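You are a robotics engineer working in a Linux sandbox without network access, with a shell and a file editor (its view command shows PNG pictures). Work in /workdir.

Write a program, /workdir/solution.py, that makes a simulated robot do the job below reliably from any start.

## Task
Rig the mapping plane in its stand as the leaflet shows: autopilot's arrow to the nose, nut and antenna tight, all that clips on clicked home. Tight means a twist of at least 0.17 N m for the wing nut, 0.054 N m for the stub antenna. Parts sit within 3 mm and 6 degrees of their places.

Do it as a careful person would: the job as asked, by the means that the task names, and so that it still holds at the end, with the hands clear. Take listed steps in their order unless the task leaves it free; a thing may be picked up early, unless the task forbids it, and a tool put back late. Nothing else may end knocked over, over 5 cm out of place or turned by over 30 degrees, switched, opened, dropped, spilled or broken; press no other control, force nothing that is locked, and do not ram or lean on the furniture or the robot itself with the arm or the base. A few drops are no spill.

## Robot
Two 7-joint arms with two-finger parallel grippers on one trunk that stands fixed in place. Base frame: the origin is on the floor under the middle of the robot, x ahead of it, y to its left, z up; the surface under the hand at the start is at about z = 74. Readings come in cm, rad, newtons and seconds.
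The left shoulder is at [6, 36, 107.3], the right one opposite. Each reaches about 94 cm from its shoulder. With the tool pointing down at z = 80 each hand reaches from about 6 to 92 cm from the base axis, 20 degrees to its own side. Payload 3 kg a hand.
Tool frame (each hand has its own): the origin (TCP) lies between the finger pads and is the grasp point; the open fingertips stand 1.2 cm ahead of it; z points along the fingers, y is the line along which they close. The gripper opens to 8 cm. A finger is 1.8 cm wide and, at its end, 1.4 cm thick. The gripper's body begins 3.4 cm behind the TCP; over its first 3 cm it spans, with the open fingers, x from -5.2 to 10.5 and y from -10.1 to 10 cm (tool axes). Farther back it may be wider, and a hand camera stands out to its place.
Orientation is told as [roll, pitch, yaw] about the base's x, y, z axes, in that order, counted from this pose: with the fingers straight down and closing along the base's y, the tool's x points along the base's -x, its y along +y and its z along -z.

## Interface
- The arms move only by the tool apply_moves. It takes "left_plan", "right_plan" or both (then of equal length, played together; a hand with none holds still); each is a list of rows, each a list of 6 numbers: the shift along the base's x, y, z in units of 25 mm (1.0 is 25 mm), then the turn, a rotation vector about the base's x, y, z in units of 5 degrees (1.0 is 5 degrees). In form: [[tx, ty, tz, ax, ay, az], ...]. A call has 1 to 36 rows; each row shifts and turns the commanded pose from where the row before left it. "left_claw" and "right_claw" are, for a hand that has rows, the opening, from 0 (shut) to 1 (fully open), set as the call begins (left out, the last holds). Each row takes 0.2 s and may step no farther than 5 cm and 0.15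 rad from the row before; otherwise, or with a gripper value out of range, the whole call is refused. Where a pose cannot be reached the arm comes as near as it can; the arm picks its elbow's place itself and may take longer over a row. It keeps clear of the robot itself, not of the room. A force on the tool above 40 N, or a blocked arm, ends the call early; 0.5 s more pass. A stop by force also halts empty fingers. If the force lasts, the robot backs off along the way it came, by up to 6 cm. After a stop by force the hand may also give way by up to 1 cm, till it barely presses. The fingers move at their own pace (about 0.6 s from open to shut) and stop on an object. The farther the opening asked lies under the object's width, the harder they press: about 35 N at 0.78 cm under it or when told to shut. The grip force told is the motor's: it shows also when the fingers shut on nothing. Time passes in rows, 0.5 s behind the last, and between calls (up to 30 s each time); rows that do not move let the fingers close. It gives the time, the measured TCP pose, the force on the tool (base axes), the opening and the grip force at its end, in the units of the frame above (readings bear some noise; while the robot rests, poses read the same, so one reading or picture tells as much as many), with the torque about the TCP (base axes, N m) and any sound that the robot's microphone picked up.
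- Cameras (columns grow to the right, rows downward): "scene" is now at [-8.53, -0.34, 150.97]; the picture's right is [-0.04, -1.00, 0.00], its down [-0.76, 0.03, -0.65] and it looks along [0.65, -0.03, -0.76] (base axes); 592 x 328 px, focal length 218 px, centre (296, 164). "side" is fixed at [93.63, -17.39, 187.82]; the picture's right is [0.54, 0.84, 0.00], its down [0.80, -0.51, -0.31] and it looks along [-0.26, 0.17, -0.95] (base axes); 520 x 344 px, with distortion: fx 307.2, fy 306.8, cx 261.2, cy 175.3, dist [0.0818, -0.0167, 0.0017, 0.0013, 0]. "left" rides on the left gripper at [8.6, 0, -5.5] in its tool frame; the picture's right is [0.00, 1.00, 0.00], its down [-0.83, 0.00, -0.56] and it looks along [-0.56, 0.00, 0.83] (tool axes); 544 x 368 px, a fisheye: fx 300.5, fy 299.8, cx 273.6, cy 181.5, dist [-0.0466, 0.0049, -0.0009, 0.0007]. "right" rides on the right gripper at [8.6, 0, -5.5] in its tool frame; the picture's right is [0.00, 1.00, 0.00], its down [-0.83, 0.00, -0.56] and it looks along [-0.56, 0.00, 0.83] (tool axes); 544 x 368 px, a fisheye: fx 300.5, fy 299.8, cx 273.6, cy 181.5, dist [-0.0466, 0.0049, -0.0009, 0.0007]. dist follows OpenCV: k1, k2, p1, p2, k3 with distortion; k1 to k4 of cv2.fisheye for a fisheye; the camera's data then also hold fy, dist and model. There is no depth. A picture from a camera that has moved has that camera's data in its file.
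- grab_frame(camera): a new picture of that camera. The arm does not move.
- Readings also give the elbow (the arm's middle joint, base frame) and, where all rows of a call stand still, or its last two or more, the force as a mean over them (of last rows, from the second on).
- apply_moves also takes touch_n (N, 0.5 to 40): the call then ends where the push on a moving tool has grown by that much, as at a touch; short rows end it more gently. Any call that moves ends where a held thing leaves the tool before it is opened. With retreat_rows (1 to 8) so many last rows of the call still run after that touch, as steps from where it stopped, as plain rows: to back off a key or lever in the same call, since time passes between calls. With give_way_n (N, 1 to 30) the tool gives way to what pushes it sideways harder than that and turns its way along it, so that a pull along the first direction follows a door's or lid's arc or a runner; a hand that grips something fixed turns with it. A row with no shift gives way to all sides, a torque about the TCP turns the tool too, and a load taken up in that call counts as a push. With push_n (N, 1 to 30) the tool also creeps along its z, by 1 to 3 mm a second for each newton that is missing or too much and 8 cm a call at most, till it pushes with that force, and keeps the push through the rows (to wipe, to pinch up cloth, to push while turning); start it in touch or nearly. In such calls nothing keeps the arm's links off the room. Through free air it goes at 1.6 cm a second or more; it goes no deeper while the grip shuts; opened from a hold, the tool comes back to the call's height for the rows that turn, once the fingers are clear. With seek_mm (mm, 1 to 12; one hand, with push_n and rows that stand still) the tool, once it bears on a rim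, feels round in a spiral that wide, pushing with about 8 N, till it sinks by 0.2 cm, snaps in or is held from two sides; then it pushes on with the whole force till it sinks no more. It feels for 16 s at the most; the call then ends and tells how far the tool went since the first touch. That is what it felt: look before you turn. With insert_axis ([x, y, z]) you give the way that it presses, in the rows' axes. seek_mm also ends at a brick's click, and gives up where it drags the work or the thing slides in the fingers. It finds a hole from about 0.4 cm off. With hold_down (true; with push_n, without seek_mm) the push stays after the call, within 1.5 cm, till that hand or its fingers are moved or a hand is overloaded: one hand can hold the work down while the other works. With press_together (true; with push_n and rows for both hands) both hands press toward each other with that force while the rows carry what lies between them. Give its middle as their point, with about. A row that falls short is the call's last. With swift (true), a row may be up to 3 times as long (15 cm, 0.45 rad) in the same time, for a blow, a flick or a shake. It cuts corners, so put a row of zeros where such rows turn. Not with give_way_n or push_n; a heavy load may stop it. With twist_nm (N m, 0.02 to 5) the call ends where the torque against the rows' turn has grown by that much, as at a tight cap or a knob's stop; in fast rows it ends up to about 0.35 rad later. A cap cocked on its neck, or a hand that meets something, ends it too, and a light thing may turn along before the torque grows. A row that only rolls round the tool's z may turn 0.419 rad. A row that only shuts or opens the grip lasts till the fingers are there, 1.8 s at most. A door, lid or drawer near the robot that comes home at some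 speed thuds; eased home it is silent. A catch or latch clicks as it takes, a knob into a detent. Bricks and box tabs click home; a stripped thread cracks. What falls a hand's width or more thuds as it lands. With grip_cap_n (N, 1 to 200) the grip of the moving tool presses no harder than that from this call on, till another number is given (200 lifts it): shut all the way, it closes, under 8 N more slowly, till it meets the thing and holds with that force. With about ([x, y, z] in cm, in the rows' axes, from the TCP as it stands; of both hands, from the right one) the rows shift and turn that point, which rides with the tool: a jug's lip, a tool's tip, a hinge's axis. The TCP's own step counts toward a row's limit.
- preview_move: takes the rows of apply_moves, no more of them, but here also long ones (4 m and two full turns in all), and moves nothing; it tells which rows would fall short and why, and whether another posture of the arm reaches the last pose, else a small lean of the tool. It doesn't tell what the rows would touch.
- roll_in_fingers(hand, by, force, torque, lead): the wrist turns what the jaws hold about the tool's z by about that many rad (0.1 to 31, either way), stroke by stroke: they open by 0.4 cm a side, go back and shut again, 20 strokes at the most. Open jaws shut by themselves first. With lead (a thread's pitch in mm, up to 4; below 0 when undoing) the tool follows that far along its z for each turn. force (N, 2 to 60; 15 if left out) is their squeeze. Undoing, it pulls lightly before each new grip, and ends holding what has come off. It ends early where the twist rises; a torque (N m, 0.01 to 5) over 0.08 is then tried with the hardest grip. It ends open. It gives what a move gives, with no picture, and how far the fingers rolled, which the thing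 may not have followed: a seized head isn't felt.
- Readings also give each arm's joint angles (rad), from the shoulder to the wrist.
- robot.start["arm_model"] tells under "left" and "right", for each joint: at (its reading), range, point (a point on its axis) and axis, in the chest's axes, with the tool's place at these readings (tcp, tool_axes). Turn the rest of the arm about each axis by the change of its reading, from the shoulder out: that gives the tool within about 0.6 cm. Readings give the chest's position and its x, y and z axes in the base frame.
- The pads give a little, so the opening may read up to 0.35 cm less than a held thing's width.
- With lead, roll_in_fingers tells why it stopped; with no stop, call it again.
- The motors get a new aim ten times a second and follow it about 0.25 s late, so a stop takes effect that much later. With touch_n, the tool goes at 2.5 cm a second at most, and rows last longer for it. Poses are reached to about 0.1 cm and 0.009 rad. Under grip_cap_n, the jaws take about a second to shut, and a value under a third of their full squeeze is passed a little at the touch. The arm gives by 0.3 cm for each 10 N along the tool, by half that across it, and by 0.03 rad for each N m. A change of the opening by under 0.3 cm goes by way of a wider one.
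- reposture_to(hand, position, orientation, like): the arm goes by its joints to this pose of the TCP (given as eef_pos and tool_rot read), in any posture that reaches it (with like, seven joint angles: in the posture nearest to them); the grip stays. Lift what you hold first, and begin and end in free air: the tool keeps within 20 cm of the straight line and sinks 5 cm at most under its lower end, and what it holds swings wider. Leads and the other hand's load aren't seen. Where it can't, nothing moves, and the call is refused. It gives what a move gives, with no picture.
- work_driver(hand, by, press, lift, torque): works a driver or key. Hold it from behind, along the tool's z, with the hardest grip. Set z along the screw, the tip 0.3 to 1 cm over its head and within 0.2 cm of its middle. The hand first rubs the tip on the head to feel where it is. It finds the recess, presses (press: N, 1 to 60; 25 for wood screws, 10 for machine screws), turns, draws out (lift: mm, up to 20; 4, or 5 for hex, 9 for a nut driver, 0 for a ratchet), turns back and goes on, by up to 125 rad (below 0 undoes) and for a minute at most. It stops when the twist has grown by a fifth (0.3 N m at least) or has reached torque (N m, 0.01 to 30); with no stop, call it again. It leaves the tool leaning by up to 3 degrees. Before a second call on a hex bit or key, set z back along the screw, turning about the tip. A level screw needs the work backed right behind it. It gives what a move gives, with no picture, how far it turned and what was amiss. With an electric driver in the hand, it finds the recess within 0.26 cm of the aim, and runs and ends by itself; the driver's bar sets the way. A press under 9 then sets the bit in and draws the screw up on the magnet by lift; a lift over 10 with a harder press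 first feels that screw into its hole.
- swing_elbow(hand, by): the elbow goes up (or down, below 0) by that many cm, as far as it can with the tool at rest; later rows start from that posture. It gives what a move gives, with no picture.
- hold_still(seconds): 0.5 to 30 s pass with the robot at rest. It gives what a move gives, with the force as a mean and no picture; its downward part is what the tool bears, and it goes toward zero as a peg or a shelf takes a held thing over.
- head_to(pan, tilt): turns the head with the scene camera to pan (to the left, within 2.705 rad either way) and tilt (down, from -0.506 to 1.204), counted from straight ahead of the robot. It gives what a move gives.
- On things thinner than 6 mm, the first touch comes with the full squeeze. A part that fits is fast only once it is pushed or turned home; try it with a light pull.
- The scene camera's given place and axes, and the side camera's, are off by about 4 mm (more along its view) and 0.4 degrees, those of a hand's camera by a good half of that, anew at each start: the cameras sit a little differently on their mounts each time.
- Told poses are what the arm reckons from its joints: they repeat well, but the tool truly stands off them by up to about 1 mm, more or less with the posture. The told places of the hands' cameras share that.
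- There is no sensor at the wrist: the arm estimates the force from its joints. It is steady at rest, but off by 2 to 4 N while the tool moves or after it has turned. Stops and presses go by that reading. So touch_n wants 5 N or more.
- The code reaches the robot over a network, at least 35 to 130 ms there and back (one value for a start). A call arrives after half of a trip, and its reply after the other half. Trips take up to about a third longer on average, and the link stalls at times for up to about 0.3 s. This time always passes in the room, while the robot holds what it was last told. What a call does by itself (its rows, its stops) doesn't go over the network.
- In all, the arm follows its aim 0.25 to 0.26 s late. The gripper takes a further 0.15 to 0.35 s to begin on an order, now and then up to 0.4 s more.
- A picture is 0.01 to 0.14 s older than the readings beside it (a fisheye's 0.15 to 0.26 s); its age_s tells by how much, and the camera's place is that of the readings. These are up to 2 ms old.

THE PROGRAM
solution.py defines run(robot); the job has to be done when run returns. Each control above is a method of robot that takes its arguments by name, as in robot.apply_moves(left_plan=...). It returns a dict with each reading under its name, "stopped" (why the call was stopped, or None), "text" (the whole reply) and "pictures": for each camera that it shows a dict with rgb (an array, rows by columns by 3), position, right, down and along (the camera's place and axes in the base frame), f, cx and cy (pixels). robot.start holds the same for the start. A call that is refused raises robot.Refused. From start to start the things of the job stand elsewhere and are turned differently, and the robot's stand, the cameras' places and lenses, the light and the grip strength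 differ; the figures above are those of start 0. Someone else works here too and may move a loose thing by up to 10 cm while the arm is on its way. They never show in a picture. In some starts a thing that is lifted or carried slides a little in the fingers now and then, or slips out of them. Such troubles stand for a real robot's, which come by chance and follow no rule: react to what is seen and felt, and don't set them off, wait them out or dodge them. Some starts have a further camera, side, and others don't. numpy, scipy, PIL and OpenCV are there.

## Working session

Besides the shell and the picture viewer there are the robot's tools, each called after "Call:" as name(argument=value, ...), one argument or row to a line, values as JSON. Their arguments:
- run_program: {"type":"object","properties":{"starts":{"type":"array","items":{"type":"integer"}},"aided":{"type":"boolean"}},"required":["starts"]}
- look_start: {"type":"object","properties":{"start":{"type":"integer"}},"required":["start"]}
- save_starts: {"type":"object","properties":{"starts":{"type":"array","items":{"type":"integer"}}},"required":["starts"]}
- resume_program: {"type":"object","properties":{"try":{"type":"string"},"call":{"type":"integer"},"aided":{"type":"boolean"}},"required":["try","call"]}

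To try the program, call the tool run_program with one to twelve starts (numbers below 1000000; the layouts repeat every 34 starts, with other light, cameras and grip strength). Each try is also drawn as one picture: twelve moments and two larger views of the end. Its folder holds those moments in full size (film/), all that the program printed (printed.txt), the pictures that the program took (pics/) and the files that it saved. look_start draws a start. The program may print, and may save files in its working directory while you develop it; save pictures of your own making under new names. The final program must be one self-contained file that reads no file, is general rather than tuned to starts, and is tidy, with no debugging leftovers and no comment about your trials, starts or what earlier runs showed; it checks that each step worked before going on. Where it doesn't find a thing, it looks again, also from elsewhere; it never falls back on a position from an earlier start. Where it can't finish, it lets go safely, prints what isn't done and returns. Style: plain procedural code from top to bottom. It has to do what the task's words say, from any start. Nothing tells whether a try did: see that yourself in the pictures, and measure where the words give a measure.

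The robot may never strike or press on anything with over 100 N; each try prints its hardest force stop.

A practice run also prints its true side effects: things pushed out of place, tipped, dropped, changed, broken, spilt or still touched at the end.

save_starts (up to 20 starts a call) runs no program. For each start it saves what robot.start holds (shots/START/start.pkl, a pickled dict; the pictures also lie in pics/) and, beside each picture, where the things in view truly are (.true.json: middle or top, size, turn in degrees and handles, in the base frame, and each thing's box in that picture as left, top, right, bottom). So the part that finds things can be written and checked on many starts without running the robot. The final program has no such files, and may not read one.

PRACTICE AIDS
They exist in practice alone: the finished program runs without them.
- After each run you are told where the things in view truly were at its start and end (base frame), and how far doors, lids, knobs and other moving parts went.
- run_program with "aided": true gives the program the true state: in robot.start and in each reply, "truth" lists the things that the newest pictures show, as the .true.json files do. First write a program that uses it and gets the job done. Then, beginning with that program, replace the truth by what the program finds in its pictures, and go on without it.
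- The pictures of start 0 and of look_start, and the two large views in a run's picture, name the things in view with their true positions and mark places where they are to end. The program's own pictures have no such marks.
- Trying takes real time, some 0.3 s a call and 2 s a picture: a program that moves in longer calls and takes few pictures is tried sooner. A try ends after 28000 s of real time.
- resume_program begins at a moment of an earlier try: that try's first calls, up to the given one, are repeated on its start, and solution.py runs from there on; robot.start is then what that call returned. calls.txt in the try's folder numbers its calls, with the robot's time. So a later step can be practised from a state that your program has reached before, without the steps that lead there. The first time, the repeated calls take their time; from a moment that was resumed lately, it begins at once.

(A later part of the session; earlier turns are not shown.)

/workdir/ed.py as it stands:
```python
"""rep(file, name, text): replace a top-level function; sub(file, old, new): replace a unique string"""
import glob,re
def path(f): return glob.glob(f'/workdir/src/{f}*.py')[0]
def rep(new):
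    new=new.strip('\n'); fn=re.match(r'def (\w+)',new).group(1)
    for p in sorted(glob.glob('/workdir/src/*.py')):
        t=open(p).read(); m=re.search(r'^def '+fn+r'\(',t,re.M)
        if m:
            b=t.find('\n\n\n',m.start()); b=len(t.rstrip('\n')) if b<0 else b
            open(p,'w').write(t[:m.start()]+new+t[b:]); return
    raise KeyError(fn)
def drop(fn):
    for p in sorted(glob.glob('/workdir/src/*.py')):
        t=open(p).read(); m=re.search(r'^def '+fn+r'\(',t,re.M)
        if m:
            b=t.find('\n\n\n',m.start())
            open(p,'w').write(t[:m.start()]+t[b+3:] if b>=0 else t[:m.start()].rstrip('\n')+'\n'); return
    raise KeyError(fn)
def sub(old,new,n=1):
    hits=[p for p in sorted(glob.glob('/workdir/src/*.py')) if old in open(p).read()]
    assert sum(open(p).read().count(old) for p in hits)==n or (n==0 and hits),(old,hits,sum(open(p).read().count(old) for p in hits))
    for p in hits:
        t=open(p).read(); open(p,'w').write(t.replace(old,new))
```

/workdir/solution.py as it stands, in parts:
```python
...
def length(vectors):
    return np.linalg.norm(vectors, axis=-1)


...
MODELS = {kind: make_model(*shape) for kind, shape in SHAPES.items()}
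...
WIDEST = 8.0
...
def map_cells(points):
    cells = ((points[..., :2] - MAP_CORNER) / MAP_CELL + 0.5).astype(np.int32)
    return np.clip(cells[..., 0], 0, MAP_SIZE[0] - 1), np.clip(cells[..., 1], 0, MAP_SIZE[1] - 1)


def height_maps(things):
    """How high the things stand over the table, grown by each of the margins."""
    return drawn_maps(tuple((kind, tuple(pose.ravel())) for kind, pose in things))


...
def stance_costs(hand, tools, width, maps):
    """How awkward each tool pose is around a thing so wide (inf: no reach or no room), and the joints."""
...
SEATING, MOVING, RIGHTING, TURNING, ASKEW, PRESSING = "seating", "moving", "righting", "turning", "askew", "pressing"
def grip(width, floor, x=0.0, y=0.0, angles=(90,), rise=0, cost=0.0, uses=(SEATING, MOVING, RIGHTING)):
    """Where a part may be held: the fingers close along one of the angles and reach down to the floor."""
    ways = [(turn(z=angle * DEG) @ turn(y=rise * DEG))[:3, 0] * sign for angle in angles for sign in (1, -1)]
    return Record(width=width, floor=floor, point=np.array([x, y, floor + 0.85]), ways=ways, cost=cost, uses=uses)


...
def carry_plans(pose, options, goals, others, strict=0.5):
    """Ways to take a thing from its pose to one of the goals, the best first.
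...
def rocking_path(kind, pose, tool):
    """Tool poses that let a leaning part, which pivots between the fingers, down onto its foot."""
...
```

```bash
cd /workdir && cat build.py; sed -n 218,228p src/40_search.py; echo ...; sed -n 160,170p src/60_plan.py; echo ...; sed -n 342,352p src/60_plan.py; echo ...; sed -n 374,384p src/60_plan.py; sed -n 30,45p src/10_geom.py
```

```text
import glob,re,sys,os
"""build.py [final] [state=runs/.../stateNN.pkl] [last=N]"""
t=''.join(open(f).read() for f in sorted(glob.glob('/workdir/src/*.py')))
t=re.sub(r'(\d\.\d+)e0',r'\1',t); conf={}; extra=''
for a in sys.argv[1:]:
    if a.startswith('state='):
        import pickle
        conf['state']=os.path.abspath(a[6:]); print('resume at call',pickle.load(open(a[6:],'rb'))[1])
    elif a.startswith('exp='): extra=open(a[4:]).read()
    elif '=' in a: conf[a.split('=')[0]]=eval(a.split('=')[1])
if 'final' in sys.argv:
    t=''.join(l for l in t.splitlines(True) if not l.rstrip().endswith('# DEV')); t=re.sub(r'\n{4,}','\n\n\n',t).rstrip('\n')+'\n'
else: t+=open('/workdir/devtail.py').read()+'_CONF = %r\n'%conf+extra
compile(t,'solution.py','exec'); open('/workdir/solution.py','w').write(t)
    fits = []
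    for starts, spread in rough_poses(volume, kind, count, fallen):
        fits += [fit for start in starts for fit in [settle(views, kind, start, others, spread)]
                 if volume.corner[2] > job.table + 1 or not runs_through(kind, fit[1], others)]
        fits.sort(key=lambda pair: -pair[0])
        middles = np.array([carry(pose, MODELS[kind].middle) for _, pose in fits])
        fits = [fit for k, fit in enumerate(fits) if (length(middles[:k] - middles[k]) > 0.6 * MODELS[kind].radius).all()]
        if sum(score > 0.6 for score, _ in fits) >= count:
            break
    DEBUG[kind] = [round(float(f[0]), 2) for f in fits]  # DEV
    poses = [pose for score, pose in fits[:count] if score > 0.35]
...
    "clamp": [grip(5.4, 0.17), grip(7.6, 0.17, angles=[0], cost=2.5, uses=[MOVING])]
    + [grip(5.4, 0.17, x, cost=0.6, uses=[MOVING]) for x in span(2)],
    "nut": disc_grips(2.5, 0.3) + [grip(2.5, 0.85, angles=ROUND, cost=1.0, uses=[MOVING])],
    "servo": box_grips(2.3, 1.2, 2.3, 1.1),
    "pod": [grip(2.4, 1.32, -0.4), grip(2.4, 1.32, 0.6, uses=[TURNING])] + askew_grips(9.0, 2.4, 2.4, (0.3, -2.4), 40)
    + [grip(2.4, 1.32, x, rise=rise, cost=0.3 + 0.03 * abs(rise), uses=[MOVING])
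       for x in (0.3, -2.4) for rise in (0, 12, -12, 21, -21)]
    + [grip(2.4, 1.32, -2.8, rise=side * rise, uses=[RIGHTING]) for rise in (30, 42, 52, 58, 64, 75) for side in (1, -1)],
    "winglet": [grip(0.5, 2.2, 0.5), grip(0.5, 3.6, 1.2, cost=0.6), grip(0.5, 4.5, 1.6, cost=1.2, uses=[MOVING]),
                grip(4.2, 0.38, 0.1, angles=[0], uses=[RIGHTING]), grip(5.4, 1.8, 1.2, rise=90, uses=[ASKEW])]
    + askew_grips(3.0, 0.5, 5.0, [1.5], 50),
...
    model, target = MODELS[part.kind], carry(seat_pose(STEPS[part.step]), MODELS[part.kind].middle)
    rigged = rigged_up_to(len(STEPS))
    room = room_around(rigged + poses_of(part))
    headroom = room_around([(kind, pose) for kind, pose in rigged if kind != "rest"])
    spots = np.array(list(itertools.product(range(36, 85, 2), range(-62, 63, 2), [job.table])))
    worth = (0.4 * np.minimum(room[map_cells(spots)] - model.radius, 5) + 0.2 * np.minimum(headroom[map_cells(spots)], 12)
             - 0.02 * (length(spots - middle_of(part)) + length(spots - target))
             - sum(length(spots - place) < model.radius + 14 for place in part.keep_off) * 3.0)
    centred, places = shift(*-carry(stance, model.middle)[:2]) @ stance, []
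    for strip in (0, 1, 2, 3) * count:
        best = np.where(np.digitize(spots[:, 1], (-27, 0, 27)) == strip, worth, -np.inf).argmax()
...
def turning_plans(part, pose, others):
    """Ways to turn a long part over: it is taken by one end, stood on the other, and let down beyond that."""
    options, goals = pick_options(part.kind, pose, others, TURNING, 40), []
    for (goal, cost), angle in itertools.product(free_places(part, SAME, 4) if options else (), (1.1, 1.25, 1.4)):
        along = MODELS[part.kind].middle - options[0].hold.point
        leaning = resting(part.kind, goal, np.sin(angle) * np.round(along / length(along)) - np.cos(angle) * UP)
        goals.append((raised(leaning, job.table), cost + 4 * angle))
    return [plan for plan in carry_plans(pose, options, goals, others)[:80] if np.isfinite(stance_costs(
        plan.hand, rocking_path(part.kind, plan.goal, plan.goal @ plan.tool)[::-5], WIDEST, height_maps(others))[0]).all()]


    return np.asarray(points) @ pose[:3, :3].T + pose[:3, 3]


def raised(pose, height):
    return shift(z=height) @ pose


def heading(pose):
    return np.arctan2(pose[1, 0], pose[0, 0])


def lean(pose):
    return np.arccos(np.clip(pose[2, 2], -1, 1))


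def is_upright(pose):
```

```bash
cd /workdir && cp -r src src_bak5 && python - <<'E'
from ed import *
drop('heading')
sub("""        fits = [fit for k, fit in enumerate(fits) if (length(middles[:k] - middles[k]) > 0.6 * MODELS[kind].radius).all()]
""","""        fits = [fit for k, fit in enumerate(fits)
                if (length(middles[:k] - middles[k]) > 0.6 * MODELS[kind].radius).all()]
""")
sub("""    + [grip(2.4, 1.32, -2.8, rise=side * rise, uses=[RIGHTING]) for rise in (30, 42, 52, 58, 64, 75) for side in (1, -1)],
""","""    + [grip(2.4, 1.32, -2.8, rise=side * rise, uses=[RIGHTING])
       for rise in (30, 42, 52, 58, 64, 75) for side in (1, -1)],
""")
sub("""    worth = (0.4 * np.minimum(room[map_cells(spots)] - model.radius, 5) + 0.2 * np.minimum(headroom[map_cells(spots)], 12)
""","""    worth = (0.4 * np.minimum(room[map_cells(spots)] - model.radius, 5)
             + 0.2 * np.minimum(headroom[map_cells(spots)], 12)
""")
sub("""    return [plan for plan in carry_plans(pose, options, goals, others)[:80] if np.isfinite(stance_costs(
        plan.hand, rocking_path(part.kind, plan.goal, plan.goal @ plan.tool)[::-5], WIDEST, height_maps(others))[0]).all()]
""","""    return [plan for plan in carry_plans(pose, options, goals, others)[:80]
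            for way in [rocking_path(part.kind, plan.goal, plan.goal @ plan.tool)[::-5]]
            if np.isfinite(stance_costs(plan.hand, way, WIDEST, height_maps(others))[0]).all()]
""")
E
python build.py final && awk 'length>120{print FILENAME": "FNR": "$0}' solution.py; wc solution.py; python -c "import solution"; python -m pyflakes solution.py 2>&1 | head
```

```text
  2209  13311 107474 solution.py
python3.13: No module named pyflakes
```

Call:
run_program(
  starts=[14,15,16,19,21,22,23,24,26,28,29,30],
)

```text
start 14: the program ran to its end; ended at 1160 s after 556 calls; force stops 0; side effects: none; picture: runs/025_start14/film.png
truly, at the start (base frame, cm): plane battery middle [49.5, -15.3, 75.7], turned -127.0 degrees; mapping camera middle [49.9, 18.4, 75.7], turned 91.0 degrees; autopilot middle [42.7, 5.0, 75.6], turned 103.0 degrees; red-banded wing middle [43.9, -48.0, 76.1], turned -7.0 degrees; wing servo middle [74.3, 4.5, 75.4], turned -134.0 degrees; green-banded wing middle [43.1, 35.8, 76.1], turned 34.0 degrees; wing servo middle [64.5, 26.7, 75.4], turned -29.0 degrees; wing clamp middle [86.0, 21.5, 74.4], turned -60.0 degrees; tailplane middle [74.1, -28.2, 74.4], turned -85.0 degrees; bay hatch middle [66.1, 15.1, 75.6], turned -177.0 degrees; gps puck middle [42.9, 13.4, 74.7], turned -17.0 degrees; wing nut middle [76.4, 9.1, 74.7], turned 1.0 degrees; tail fin middle [70.9, -14.1, 78.1], turned -83.0 degrees; stub antenna middle [65.4, -12.3, 77.0], turned 80.0 degrees; motor pod middle [50.1, -29.9, 75.7], turned -7.0 degrees; motor pod middle [35.1, -20.1, 75.7], turned 150.0 degrees
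truly, at the end (base frame, cm): plane battery middle [39.9, -5.0, 80.1], turned -90.0 degrees; mapping camera middle [44.7, -5.0, 80.1], turned -90.0 degrees; autopilot middle [48.3, -5.0, 80.0], turned -90.0 degrees; red-banded wing middle [55.7, -19.3, 83.7], turned -89.0 degrees; wing servo middle [55.1, -21.5, 85.3], turned 91.0 degrees; green-banded wing middle [55.6, 9.2, 83.7], turned -90.0 degrees; wing servo middle [55.1, 11.5, 85.3], turned -91.0 degrees; wing clamp middle [55.5, -5.0, 84.2], turned -90.0 degrees; tailplane middle [71.6, -5.1, 82.4], turned -90.0 degrees; bay hatch middle [43.6, -5.0, 81.9], turned 90.0 degrees; gps puck middle [43.6, -5.0, 83.4], turned -59.0 degrees; wing nut middle [55.6, -5.0, 85.3], turned -99.0 degrees; tail fin middle [71.8, -5.1, 86.9], turned -90.0 degrees; stub antenna middle [63.4, -5.1, 85.8], turned 102.0 degrees; motor pod middle [53.3, -14.3, 85.6], turned -89.0 degrees; motor pod middle [53.3, 4.2, 85.6], turned -91.0 degrees
The plane is rigged.

start 15: the program ran to its end; ended at 1468 s after 675 calls; force stops 0; side effects: none; picture: runs/025_start15/film.png
truly, at the start (base frame, cm): plane battery middle [60.7, 18.9, 75.7], turned 97.0 degrees; mapping camera middle [36.1, 34.8, 75.7], turned 143.0 degrees; autopilot middle [47.0, 18.8, 75.6], turned -43.0 degrees; red-banded wing middle [71.9, -30.6, 76.1], turned 10.0 degrees; wing servo middle [76.8, 20.4, 75.4], turned 86.0 degrees; green-banded wing middle [51.1, 59.0, 76.0], turned -11.0 degrees; wing servo middle [33.2, 44.4, 75.4], turned 55.0 degrees; wing clamp middle [75.0, 45.2, 74.4], turned 128.0 degrees; tailplane middle [89.6, -16.5, 74.4], turned 22.0 degrees; bay hatch middle [73.4, 30.8, 75.6], turned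 2.0 degrees; gps puck middle [45.8, 36.1, 74.7], turned 129.0 degrees; wing nut middle [64.1, 36.2, 74.7], turned -91.0 degrees; tail fin middle [34.9, -18.5, 78.1], turned -23.0 degrees; stub antenna middle [65.7, 2.2, 77.0], turned 12.0 degrees; motor pod middle [52.9, -2.5, 75.7], turned 55.0 degrees; motor pod middle [37.0, -7.3, 75.7], turned 87.0 degrees
truly, at the end (base frame, cm): plane battery middle [39.8, 10.1, 80.1], turned 90.0 degrees; mapping camera middle [44.6, 10.1, 80.1], turned 90.0 degrees; autopilot middle [48.2, 10.1, 80.0], turned -90.0 degrees; red-banded wing middle [55.6, -4.2, 83.7], turned -90.0 degrees; wing servo middle [54.9, -6.5, 85.3], turned 90.0 degrees; green-banded wing middle [55.6, 24.3, 83.7], turned -90.0 degrees; wing servo middle [55.1, 26.5, 85.3], turned 90.0 degrees; wing clamp middle [55.5, 10.0, 84.2], turned 90.0 degrees; tailplane middle [71.5, 9.9, 82.4], turned -90.0 degrees; bay hatch middle [43.5, 10.1, 81.9], turned -90.0 degrees; gps puck middle [43.5, 10.1, 83.4], turned 77.0 degrees; wing nut middle [55.5, 10.0, 85.3], turned -153.0 degrees; tail fin middle [71.7, 10.0, 86.9], turned -90.0 degrees; stub antenna middle [63.3, 10.0, 85.8], turned 21.0 degrees; motor pod middle [53.2, 19.2, 85.6], turned -90.0 degrees; motor pod middle [53.2, 0.8, 85.6], turned -90.0 degrees
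The plane is rigged.

start 16: the program ran to its end; ended at 1474 s after 685 calls; force stops 0; side effects: none; picture: runs/025_start16/film.png
truly, at the start (base frame, cm): plane battery middle [51.3, 8.6, 75.7], turned -77.0 degrees; mapping camera middle [58.3, 21.2, 75.7], turned -49.0 degrees; autopilot middle [70.7, 1.5, 75.6], turned -10.0 degrees; red-banded wing middle [57.4, -48.8, 75.9], turned 168.0 degrees; wing servo middle [52.8, 21.1, 75.4], turned -36.0 degrees; green-banded wing middle [61.8, 38.8, 76.4], turned -131.0 degrees; wing servo middle [60.1, 5.4, 75.4], turned 19.0 degrees; wing clamp middle [78.6, 2.7, 74.4], turned -97.0 degrees; tailplane middle [88.7, -32.5, 74.4], turned 161.0 degrees; bay hatch middle [75.1, 14.9, 75.6], turned -149.0 degrees; gps puck middle [45.4, 18.2, 74.7], turned 72.0 degrees; wing nut middle [85.1, 13.5, 74.8], turned -60.0 degrees; tail fin middle [83.1, -17.0, 78.1], turned 37.0 degrees; stub antenna middle [41.8, -27.6, 77.0], turned 32.0 degrees; motor pod middle [47.0, -16.6, 75.7], turned 95.0 degrees; motor pod middle [60.4, -25.1, 75.7], turned -2.0 degrees
truly, at the end (base frame, cm): plane battery middle [49.8, -5.0, 80.1], turned -90.0 degrees; mapping camera middle [54.6, -4.9, 80.1], turned -90.0 degrees; autopilot middle [58.2, -5.0, 80.0], turned -90.0 degrees; red-banded wing middle [65.6, -19.2, 83.7], turned -90.0 degrees; wing servo middle [64.9, 11.5, 85.3], turned 90.0 degrees; green-banded wing middle [65.6, 9.3, 83.7], turned -90.0 degrees; wing servo middle [65.0, -21.4, 85.3], turned -90.0 degrees; wing clamp middle [65.5, -5.0, 84.2], turned -90.0 degrees; tailplane middle [81.5, -5.0, 82.4], turned -90.0 degrees; bay hatch middle [53.6, -5.0, 81.9], turned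 -90.0 degrees; gps puck middle [53.6, -5.0, 83.4], turned 96.0 degrees; wing nut middle [65.6, -5.0, 85.3], turned -100.0 degrees; tail fin middle [81.8, -4.9, 86.9], turned -90.0 degrees; stub antenna middle [73.4, -4.9, 85.8], turned 37.0 degrees; motor pod middle [63.2, 4.2, 85.6], turned -90.0 degrees; motor pod middle [63.2, -14.2, 85.6], turned -90.0 degrees
The plane is rigged.

start 19: the program ran to its end; ended at 1201 s after 572 calls; force stops 0; side effects: none; picture: runs/025_start19/film.png
truly, at the start (base frame, cm): plane battery middle [51.2, 15.1, 75.7], turned -88.0 degrees; mapping camera middle [53.3, -4.6, 75.7], turned 128.0 degrees; autopilot middle [48.9, 26.8, 75.6], turned -108.0 degrees; red-banded wing middle [49.7, -42.2, 76.5], turned -19.0 degrees; wing servo middle [52.4, 20.3, 75.4], turned 178.0 degrees; green-banded wing middle [39.6, 50.5, 76.1], turned -91.0 degrees; wing servo middle [72.4, 24.3, 75.4], turned -126.0 degrees; wing clamp middle [67.8, 13.3, 74.4], turned 19.0 degrees; tailplane middle [71.1, -21.7, 74.4], turned 9.0 degrees; bay hatch middle [72.7, 36.4, 75.6], turned -102.0 degrees; gps puck middle [41.9, 19.4, 74.7], turned -99.0 degrees; wing nut middle [80.9, 19.2, 74.7], turned 36.0 degrees; tail fin middle [72.6, -3.7, 78.1], turned -114.0 degrees; stub antenna middle [70.4, -32.8, 77.0], turned -47.0 degrees; motor pod middle [43.3, -7.6, 75.7], turned -89.0 degrees; motor pod middle [49.0, -21.7, 75.7], turned 171.0 degrees
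truly, at the end (base frame, cm): plane battery middle [44.8, 5.0, 80.1], turned -90.0 degrees; mapping camera middle [49.6, 5.0, 80.1], turned -90.0 degrees; autopilot middle [53.2, 5.0, 80.0], turned -90.0 degrees; red-banded wing middle [60.5, -9.2, 83.7], turned -90.0 degrees; wing servo middle [59.9, -11.4, 85.3], turned -90.0 degrees; green-banded wing middle [60.4, 19.3, 83.7], turned -90.0 degrees; wing servo middle [59.7, 21.6, 85.3], turned -90.0 degrees; wing clamp middle [60.5, 5.0, 84.2], turned 90.0 degrees; tailplane middle [76.5, 5.1, 82.4], turned -90.0 degrees; bay hatch middle [48.4, 5.1, 81.9], turned -90.0 degrees; gps puck middle [48.4, 5.1, 83.4], turned -126.0 degrees; wing nut middle [60.4, 5.1, 85.3], turned -71.0 degrees; tail fin middle [76.7, 5.1, 86.9], turned -90.0 degrees; stub antenna middle [68.2, 5.1, 85.8], turned -42.0 degrees; motor pod middle [58.0, 14.3, 85.6], turned -91.0 degrees; motor pod middle [58.1, -4.1, 85.6], turned -90.0 degrees
The plane is rigged.

start 21: the program ran to its end; ended at 1190 s after 563 calls; force stops 0; side effects: none; picture: runs/025_start21/film.png
truly, at the start (base frame, cm): plane battery middle [40.9, 6.6, 75.7], turned -49.0 degrees; mapping camera middle [55.2, 8.8, 75.7], turned -65.0 degrees; autopilot middle [45.6, 20.2, 75.6], turned -39.0 degrees; red-banded wing middle [52.8, -51.0, 75.5], turned 98.0 degrees; wing servo middle [57.9, 26.7, 75.4], turned 67.0 degrees; green-banded wing middle [46.4, 37.7, 76.4], turned 88.0 degrees; wing servo middle [56.0, 43.3, 75.4], turned 29.0 degrees; wing clamp middle [89.9, 24.8, 74.4], turned -6.0 degrees; tailplane middle [81.3, -25.4, 74.4], turned -91.0 degrees; bay hatch middle [70.8, 25.3, 75.6], turned -77.0 degrees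; gps puck middle [77.7, 10.1, 74.7], turned -96.0 degrees; wing nut middle [70.1, 14.5, 74.8], turned -180.0 degrees; tail fin middle [69.4, -14.8, 78.1], turned -148.0 degrees; stub antenna middle [47.7, -27.2, 77.0], turned 120.0 degrees; motor pod middle [44.5, -17.4, 75.7], turned 161.0 degrees; motor pod middle [58.0, -24.9, 75.7], turned 95.0 degrees
truly, at the end (base frame, cm): plane battery middle [44.8, -5.0, 80.1], turned -90.0 degrees; mapping camera middle [49.6, -5.0, 80.1], turned -90.0 degrees; autopilot middle [53.2, -5.0, 80.0], turned -90.0 degrees; red-banded wing middle [60.6, -19.2, 83.7], turned -90.0 degrees; wing servo middle [59.9, -21.5, 85.3], turned 90.0 degrees; green-banded wing middle [60.7, 9.3, 83.7], turned -91.0 degrees; wing servo middle [60.1, 11.5, 85.3], turned -91.0 degrees; wing clamp middle [60.5, -5.0, 84.2], turned -90.0 degrees; tailplane middle [76.6, -5.0, 82.4], turned -90.0 degrees; bay hatch middle [48.5, -5.0, 81.9], turned -90.0 degrees; gps puck middle [48.5, -5.0, 83.4], turned -73.0 degrees; wing nut middle [60.5, -5.0, 85.3], turned 117.0 degrees; tail fin middle [76.8, -5.0, 86.9], turned -90.0 degrees; stub antenna middle [68.3, -5.0, 85.8], turned 165.0 degrees; motor pod middle [58.3, 4.2, 85.6], turned -91.0 degrees; motor pod middle [58.2, -14.2, 85.6], turned -90.0 degrees
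The plane is rigged.

start 22: the program ran to its end; ended at 1336 s after 526 calls; force stops 0; side effects: none; picture: runs/025_start22/film.png
truly, at the start (base frame, cm): plane battery middle [35.6, 19.0, 75.7], turned -84.0 degrees; mapping camera middle [29.8, -10.5, 75.7], turned 84.0 degrees; autopilot middle [36.9, 8.8, 75.6], turned 54.0 degrees; red-banded wing middle [45.8, -52.0, 76.0], turned -32.0 degrees; wing servo middle [42.7, 21.0, 75.4], turned 102.0 degrees; green-banded wing middle [47.5, 52.4, 75.1], turned 8.0 degrees; wing servo middle [41.5, 7.6, 75.4], turned -4.0 degrees; wing clamp middle [69.7, 14.1, 74.4], turned 30.0 degrees; tailplane middle [69.6, -34.8, 74.4], turned -86.0 degrees; bay hatch middle [71.0, 41.4, 75.6], turned 2.0 degrees; gps puck middle [61.6, 30.6, 74.7], turned -155.0 degrees; wing nut middle [85.3, 34.4, 74.7], turned -70.0 degrees; tail fin middle [82.1, -26.7, 78.1], turned 115.0 degrees; stub antenna middle [60.4, -9.9, 77.0], turned 24.0 degrees; motor pod middle [43.0, -13.6, 75.7], turned -65.0 degrees; motor pod middle [40.3, -27.9, 75.7], turned -83.0 degrees
truly, at the end (base frame, cm): plane battery middle [39.8, 0.1, 80.1], turned -90.0 degrees; mapping camera middle [44.6, 0.1, 80.1], turned 90.0 degrees; autopilot middle [48.1, 0.0, 80.0], turned -90.0 degrees; red-banded wing middle [55.5, -14.3, 83.7], turned -90.0 degrees; wing servo middle [55.1, 16.5, 85.3], turned 89.0 degrees; green-banded wing middle [55.6, 14.2, 83.7], turned -91.0 degrees; wing servo middle [54.9, -16.5, 85.3], turned -90.0 degrees; wing clamp middle [55.5, 0.0, 84.2], turned -90.0 degrees; tailplane middle [71.4, -0.1, 82.4], turned -90.0 degrees; bay hatch middle [43.4, 0.0, 81.9], turned -90.0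 degrees; gps puck middle [43.4, 0.0, 83.4], turned -158.0 degrees; wing nut middle [55.4, 0.0, 85.3], turned -88.0 degrees; tail fin middle [71.7, -0.1, 86.9], turned -90.0 degrees; stub antenna middle [63.2, 0.0, 85.8], turned 33.0 degrees; motor pod middle [53.2, 9.2, 85.6], turned -91.0 degrees; motor pod middle [53.1, -9.2, 85.6], turned -90.0 degrees
The plane is rigged.

start 23: the program ran to its end; ended at 1137 s after 550 calls; force stops 0; side effects: none; picture: runs/025_start23/film.png
truly, at the start (base frame, cm): plane battery middle [70.6, 18.7, 75.7], turned -27.0 degrees; mapping camera middle [45.3, 44.6, 75.7], turned 26.0 degrees; autopilot middle [45.9, 34.4, 75.6], turned 42.0 degrees; red-banded wing middle [68.1, -33.2, 76.0], turned 178.0 degrees; wing servo middle [47.6, 26.5, 75.4], turned -165.0 degrees; green-banded wing middle [74.4, 49.0, 76.1], turned 15.0 degrees; wing servo middle [41.2, 18.7, 75.4], turned 140.0 degrees; wing clamp middle [79.3, 47.9, 74.4], turned 11.0 degrees; tailplane middle [83.6, -8.5, 74.4], turned -100.0 degrees; bay hatch middle [54.7, 24.3, 75.6], turned 174.0 degrees; gps puck middle [60.1, 45.6, 74.7], turned -91.0 degrees; wing nut middle [83.9, 21.8, 74.7], turned 145.0 degrees; tail fin middle [92.2, -18.9, 78.1], turned 162.0 degrees; stub antenna middle [61.1, -17.1, 77.0], turned 134.0 degrees; motor pod middle [50.7, -4.0, 75.7], turned -82.0 degrees; motor pod middle [50.4, -19.5, 75.7], turned -42.0 degrees
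truly, at the end (base frame, cm): plane battery middle [49.9, 10.0, 80.1], turned -90.0 degrees; mapping camera middle [54.7, 10.0, 80.1], turned 90.0 degrees; autopilot middle [58.3, 10.0, 80.0], turned -90.0 degrees; red-banded wing middle [65.5, -4.3, 83.7], turned -90.0 degrees; wing servo middle [65.0, 26.5, 85.3], turned -90.0 degrees; green-banded wing middle [65.6, 24.3, 83.7], turned -90.0 degrees; wing servo middle [64.9, -6.5, 85.3], turned 90.0 degrees; wing clamp middle [65.5, 10.0, 84.2], turned -90.0 degrees; tailplane middle [81.5, 9.9, 82.4], turned -90.0 degrees; bay hatch middle [53.6, 10.0, 81.9], turned 90.0 degrees; gps puck middle [53.6, 10.0, 83.4], turned -53.0 degrees; wing nut middle [65.6, 10.0, 85.3], turned 89.0 degrees; tail fin middle [81.8, 10.0, 86.9], turned -90.0 degrees; stub antenna middle [73.4, 10.0, 85.8], turned -116.0 degrees; motor pod middle [63.2, 19.2, 85.6], turned -90.0 degrees; motor pod middle [63.2, 0.8, 85.6], turned -90.0 degrees
The plane is rigged.

start 24: the program ran to its end; ended at 1150 s after 543 calls; force stops 0; side effects: none; picture: runs/025_start24/film.png
truly, at the start (base frame, cm): plane battery middle [40.1, 25.7, 75.7], turned -4.0 degrees; mapping camera middle [43.9, 40.2, 75.7], turned -168.0 degrees; autopilot middle [39.8, 33.4, 75.6], turned 155.0 degrees; red-banded wing middle [50.1, -31.0, 76.7], turned -5.0 degrees; wing servo middle [53.6, 26.0, 75.4], turned 178.0 degrees; green-banded wing middle [60.2, 63.4, 76.0], turned 7.0 degrees; wing servo middle [48.9, 41.9, 75.4], turned -113.0 degrees; wing clamp middle [79.8, 45.7, 74.4], turned -7.0 degrees; tailplane middle [78.3, -9.6, 74.4], turned -87.0 degrees; bay hatch middle [73.0, 31.6, 75.6], turned 26.0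 degrees; gps puck middle [53.3, 32.0, 74.7], turned 26.0 degrees; wing nut middle [54.2, 45.9, 74.7], turned 68.0 degrees; tail fin middle [68.7, -12.4, 78.1], turned -94.0 degrees; stub antenna middle [71.9, -22.5, 77.0], turned 23.0 degrees; motor pod middle [41.2, 3.4, 75.7], turned 100.0 degrees; motor pod middle [56.3, -3.3, 75.7], turned 111.0 degrees
truly, at the end (base frame, cm): plane battery middle [44.7, 15.0, 80.1], turned -90.0 degrees; mapping camera middle [49.5, 15.0, 80.1], turned 90.0 degrees; autopilot middle [53.1, 15.0, 80.0], turned -90.0 degrees; red-banded wing middle [60.5, 0.8, 83.7], turned -89.0 degrees; wing servo middle [59.9, -1.5, 85.3], turned 91.0 degrees; green-banded wing middle [60.3, 29.3, 83.7], turned -90.0 degrees; wing servo middle [59.7, 31.5, 85.3], turned -90.0 degrees; wing clamp middle [60.4, 15.0, 84.2], turned -90.0 degrees; tailplane middle [76.5, 15.2, 82.4], turned -90.0 degrees; bay hatch middle [48.4, 15.0, 81.9], turned 91.0 degrees; gps puck middle [48.4, 15.0, 83.4], turned 19.0 degrees; wing nut middle [60.4, 15.1, 85.3], turned -74.0 degrees; tail fin middle [76.7, 15.1, 86.9], turned -90.0 degrees; stub antenna middle [68.2, 15.1, 85.8], turned 106.0 degrees; motor pod middle [58.1, 5.8, 85.6], turned -89.0 degrees; motor pod middle [58.0, 24.2, 85.6], turned -89.0 degrees
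The plane is rigged.

start 26: the program ran to its end; ended at 1169 s after 545 calls; force stops 0; side effects: none; picture: runs/025_start26/film.png
truly, at the start (base frame, cm): plane battery middle [49.3, 5.5, 75.7], turned 57.0 degrees; mapping camera middle [37.3, 17.8, 75.7], turned 49.0 degrees; autopilot middle [54.5, 22.7, 75.6], turned -55.0 degrees; red-banded wing middle [67.8, -48.2, 76.5], turned -32.0 degrees; wing servo middle [46.9, 26.2, 75.4], turned -137.0 degrees; green-banded wing middle [43.4, 42.4, 76.4], turned 179.0 degrees; wing servo middle [68.3, 3.4, 75.4], turned -89.0 degrees; wing clamp middle [88.0, 31.1, 74.4], turned 52.0 degrees; tailplane middle [72.6, -49.7, 74.4], turned -89.0 degrees; bay hatch middle [77.4, 8.6, 75.6], turned 21.0 degrees; gps puck middle [70.1, 30.1, 74.7], turned -104.0 degrees; wing nut middle [66.5, 7.3, 74.7], turned 67.0 degrees; tail fin middle [71.7, -14.7, 78.1], turned -104.0 degrees; stub antenna middle [49.5, -17.0, 77.0], turned 172.0 degrees; motor pod middle [39.9, -18.8, 75.7], turned -87.0 degrees; motor pod middle [42.4, -32.7, 75.7], turned -105.0 degrees
truly, at the end (base frame, cm): plane battery middle [44.8, -5.0, 80.1], turned -90.0 degrees; autopilot middle [53.3, -5.0, 80.0], turned -90.0 degrees; red-banded wing middle [60.7, -19.2, 83.7], turned -89.0 degrees; wing servo middle [59.9, 11.5, 85.3], turned -90.0 degrees; green-banded wing middle [60.6, 9.3, 83.7], turned -90.0 degrees; wing servo middle [60.1, -21.4, 85.3], turned -89.0 degrees; wing clamp middle [60.5, -5.0, 84.2], turned -90.0 degrees; tailplane middle [76.6, -5.0, 82.4], turned -90.0 degrees; bay hatch middle [48.6, -5.0, 81.9], turned -90.0 degrees; gps puck middle [48.6, -5.0, 83.4], turned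 -109.0 degrees; wing nut middle [60.6, -5.0, 85.3], turned 20.0 degrees; tail fin middle [76.8, -5.0, 86.9], turned -90.0 degrees; stub antenna middle [68.4, -5.0, 85.8], turned -7.0 degrees; motor pod middle [58.2, 4.2, 85.6], turned -90.0 degrees; motor pod middle [58.3, -14.2, 85.6], turned -90.0 degrees; winglet middle [60.6, -31.6, 86.7], turned -89.0 degrees
The plane is rigged.

start 28: the program ran to its end; ended at 1135 s after 533 calls; force stops 0; side effects: none; picture: runs/025_start28/film.png
truly, at the start (base frame, cm): plane battery middle [48.2, 14.5, 75.7], turned -21.0 degrees; mapping camera middle [58.6, 23.0, 75.7], turned 64.0 degrees; autopilot middle [42.4, 26.2, 75.6], turned -157.0 degrees; red-banded wing middle [67.7, -54.6, 76.2], turned -60.0 degrees; wing servo middle [69.8, 25.1, 75.4], turned -120.0 degrees; green-banded wing middle [61.2, 39.8, 76.7], turned 160.0 degrees; wing servo middle [54.4, 1.6, 75.4], turned -105.0 degrees; wing clamp middle [76.7, 10.9, 74.4], turned -73.0 degrees; tailplane middle [84.6, -22.0, 74.4], turned 94.0 degrees; bay hatch middle [86.5, 36.0, 75.6], turned -107.0 degrees; gps puck middle [55.3, 7.1, 74.7], turned 56.0 degrees; wing nut middle [77.1, 24.5, 74.7], turned 112.0 degrees; tail fin middle [76.7, -14.0, 78.1], turned 97.0 degrees; stub antenna middle [74.9, -28.1, 77.0], turned 89.0 degrees; motor pod middle [53.6, -18.7, 75.7], turned -71.0 degrees; motor pod middle [46.9, -32.6, 75.7], turned -82.0 degrees
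truly, at the end (base frame, cm): plane battery middle [49.9, -5.1, 80.1], turned -90.0 degrees; mapping camera middle [54.7, -5.0, 80.1], turned -90.0 degrees; autopilot middle [58.2, -5.0, 80.0], turned -90.0 degrees; red-banded wing middle [65.6, -19.2, 83.7], turned -90.0 degrees; wing servo middle [64.9, 11.5, 85.3], turned -90.0 degrees; green-banded wing middle [65.5, 9.3, 83.7], turned -90.0 degrees; wing servo middle [65.1, -21.4, 85.3], turned -90.0 degrees; wing clamp middle [65.5, -5.0, 84.2], turned -90.0 degrees; tailplane middle [81.6, -4.9, 82.4], turned -89.0 degrees; bay hatch middle [53.6, -5.0, 81.9], turned -90.0 degrees; gps puck middle [53.6, -5.0, 83.4], turned 38.0 degrees; wing nut middle [65.6, -5.0, 85.3], turned 70.0 degrees; tail fin middle [81.8, -4.9, 86.9], turned -90.0 degrees; stub antenna middle [73.4, -4.9, 85.8], turned -164.0 degrees; motor pod middle [63.1, 4.2, 85.6], turned -90.0 degrees; motor pod middle [63.2, -14.2, 85.6], turned -90.0 degrees
The plane is rigged.

start 29: the program ran to its end; ended at 1308 s after 593 calls; force stops 0; side effects: none; picture: runs/025_start29/film.png
truly, at the start (base frame, cm): plane battery middle [55.5, 4.8, 75.7], turned 178.0 degrees; mapping camera middle [41.5, 14.1, 75.7], turned -38.0 degrees; autopilot middle [45.6, 20.7, 75.6], turned 23.0 degrees; red-banded wing middle [79.0, -45.2, 75.8], turned -99.0 degrees; wing servo middle [65.8, 20.9, 75.4], turned -38.0 degrees; green-banded wing middle [53.2, 44.4, 76.5], turned -142.0 degrees; wing servo middle [71.0, 36.6, 75.4], turned 143.0 degrees; wing clamp middle [77.5, 9.1, 74.4], turned -22.0 degrees; tailplane middle [84.2, -35.2, 74.4], turned -134.0 degrees; bay hatch middle [82.5, 33.8, 75.6],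 turned 25.0 degrees; gps puck middle [49.9, 7.0, 74.7], turned 37.0 degrees; tail fin middle [60.3, -37.4, 78.1], turned -140.0 degrees; stub antenna middle [51.5, -24.9, 77.0], turned -103.0 degrees; motor pod middle [42.9, -15.4, 75.7], turned 164.0 degrees; motor pod middle [38.4, -28.8, 75.7], turned -178.0 degrees; winglet middle [75.7, -12.2, 76.7], turned -73.0 degrees
truly, at the end (base frame, cm): plane battery middle [44.9, -5.0, 80.1], turned 90.0 degrees; mapping camera middle [49.7, -5.0, 80.1], turned -90.0 degrees; autopilot middle [53.3, -5.0, 80.0], turned -90.0 degrees; red-banded wing middle [60.6, -19.2, 83.7], turned -90.0 degrees; wing servo middle [60.0, -21.5, 85.3], turned -90.0 degrees; green-banded wing middle [60.7, 9.3, 83.7], turned -91.0 degrees; wing servo middle [60.2, 11.5, 85.3], turned 89.0 degrees; wing clamp middle [60.6, -5.0, 84.2], turned -90.0 degrees; tailplane middle [76.5, -5.1, 82.4], turned -90.0 degrees; bay hatch middle [48.6, -5.0, 81.9], turned -90.0 degrees; gps puck middle [48.6, -5.0, 83.4], turned 29.0 degrees; wing nut middle [60.6, -5.0, 85.3], turned 53.0 degrees; tail fin middle [76.8, -5.1, 86.9], turned -90.0 degrees; stub antenna middle [68.4, -5.0, 85.8], turned -19.0 degrees; motor pod middle [58.3, 4.2, 85.6], turned -91.0 degrees; motor pod middle [58.2, -14.2, 85.6], turned -90.0 degrees
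The plane is rigged.

start 30: the program ran to its end; ended at 1253 s after 571 calls; force stops 0; side effects: none; picture: runs/025_start30/film.png
truly, at the start (base frame, cm): plane battery middle [47.9, 14.6, 75.7], turned -92.0 degrees; mapping camera middle [37.7, 13.3, 75.7], turned -3.0 degrees; autopilot middle [48.6, 41.1, 75.6], turned 75.0 degrees; red-banded wing middle [53.8, -44.0, 76.7], turned -2.0 degrees; wing servo middle [47.0, -9.9, 75.4], turned 106.0 degrees; green-banded wing middle [57.5, 32.3, 76.7], turned -1.0 degrees; wing servo middle [37.2, 20.3, 75.4], turned 100.0 degrees; wing clamp middle [48.5, 5.7, 74.4], turned 112.0 degrees; tailplane middle [86.0, -36.4, 74.4], turned -168.0 degrees; bay hatch middle [78.6, 10.3, 75.6], turned 13.0 degrees; gps puck middle [39.7, 29.0, 74.7], turned 36.0 degrees; wing nut middle [70.8, 5.8, 74.8], turned -11.0 degrees; tail fin middle [54.1, -59.3, 78.1], turned 175.0 degrees; stub antenna middle [77.2, -19.9, 77.0], turned 61.0 degrees; motor pod middle [50.5, -18.1, 75.7], turned 174.0 degrees; motor pod middle [47.0, -30.6, 75.7], turned -90.0 degrees
truly, at the end (base frame, cm): plane battery middle [44.9, -5.0, 80.1], turned -90.0 degrees; mapping camera middle [49.7, -5.0, 80.1], turned -90.0 degrees; autopilot middle [53.3, -5.0, 80.0], turned -90.0 degrees; red-banded wing middle [60.6, -19.2, 83.7], turned -90.0 degrees; wing servo middle [60.0, -21.5, 85.3], turned 90.0 degrees; green-banded wing middle [60.5, 9.3, 83.7], turned -90.0 degrees; wing servo middle [60.0, 11.5, 85.3], turned 90.0 degrees; wing clamp middle [60.6, -4.9, 84.2], turned 90.0 degrees; tailplane middle [76.6, -5.0, 82.4], turned -90.0 degrees; bay hatch middle [48.6, -4.9, 81.9], turned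 90.0 degrees; gps puck middle [48.6, -4.9, 83.4], turned -12.0 degrees; wing nut middle [60.6, -5.0, 85.3], turned -62.0 degrees; tail fin middle [76.8, -5.0, 86.9], turned -90.0 degrees; stub antenna middle [68.4, -5.0, 85.8], turned 86.0 degrees; motor pod middle [58.2, 4.2, 85.6], turned -90.0 degrees; motor pod middle [58.2, -14.2, 85.6], turned -90.0 degrees
The plane is rigged.
```

```bash
cd /workdir; ls runs/025_start14 runs/025_start14/film; head -c 1500 runs/025_start14/calls.txt; echo; grep -c . runs/025_start14/calls.txt; grep -i -c -E "thud|click" runs/025_start14/calls.txt; ls runs/025_start14/pics | tail -12
```

```text
runs/025_start14:
calls.txt
film
film.png
pics
printed.txt
solution.py

runs/025_start14/film:
00_0s.png
01_39s.png
02_78s.png
03_109s.png
04_162s.png
05_229s.png
06_327s.png
07_451s.png
08_690s.png
09_823s.png
10_964s.png
11_1160s.png
1 1.8 s apply_moves
2 1.8 s grab_frame
3 1.9 s grab_frame
4 3.8 s apply_moves
5 3.8 s grab_frame
6 3.9 s grab_frame
7 5.8 s apply_moves
8 5.9 s grab_frame
9 6.0 s grab_frame
10 7.9 s apply_moves
11 7.9 s grab_frame
12 8.0 s grab_frame
13 9.9 s apply_moves
14 9.9 s grab_frame
15 10.0 s grab_frame
16 11.9 s apply_moves
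17 12.0 s grab_frame
18 12.0 s grab_frame
19 22.6 s apply_moves
20 27.8 s apply_moves
21 27.9 s grab_frame
22 29.6 s apply_moves
23 29.7 s grab_frame
24 31.6 s apply_moves
25 33.3 s apply_moves
26 34.4 s apply_moves
27 38.8 s apply_moves
28 38.8 s grab_frame
29 40.1 s apply_moves
30 42.4 s apply_moves
31 44.6 s apply_moves
32 46.0 s apply_moves
33 47.6 s apply_moves
34 47.6 s grab_frame
35 51.5 s apply_moves
36 51.5 s grab_frame
37 53.3 s apply_moves
38 53.3 s grab_frame
39 55.2 s apply_moves
40 57.0 s apply_moves
41 58.2 s apply_moves
42 62.0 s apply_moves
43 63.9 s reposture_to
44 64.0 s grab_frame
45 65.8 s apply_moves
46 65.9 s grab_frame
47 67.6 s apply_moves
48 68.5 s apply_moves
49 72.7 s apply_moves
50 74.4 s apply_moves
51 75.2 s apply_moves
52 76.5 s apply_moves
53 78.3 s apply_moves
54 78.3 s grab_frame
55 82.6 s apply_moves
56 87.8 s apply_moves
57 87.9 s grab_frame
58 89.6 s apply_moves
59 89.7 s grab_frame
60 91.6 s apply_moves
61 93.1 s apply_moves
62 94.3 s apply_moves
63 100.5 s apply_moves
64 100.5 s grab_frame
65 102.4 s apply_moves
66 102.5 s grab_frame
67 104.2 s apply_moves
68 105.1 s apply_moves
69 109.0 s apply_moves
70 110.8 s apply_moves
556
0
585_right.json
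585_right.png
587_right.json
587_right.png
589_right.json
589_right.png
594_right.json
594_right.png
596_right.json
596_right.png
609_right.json
609_right.png
```

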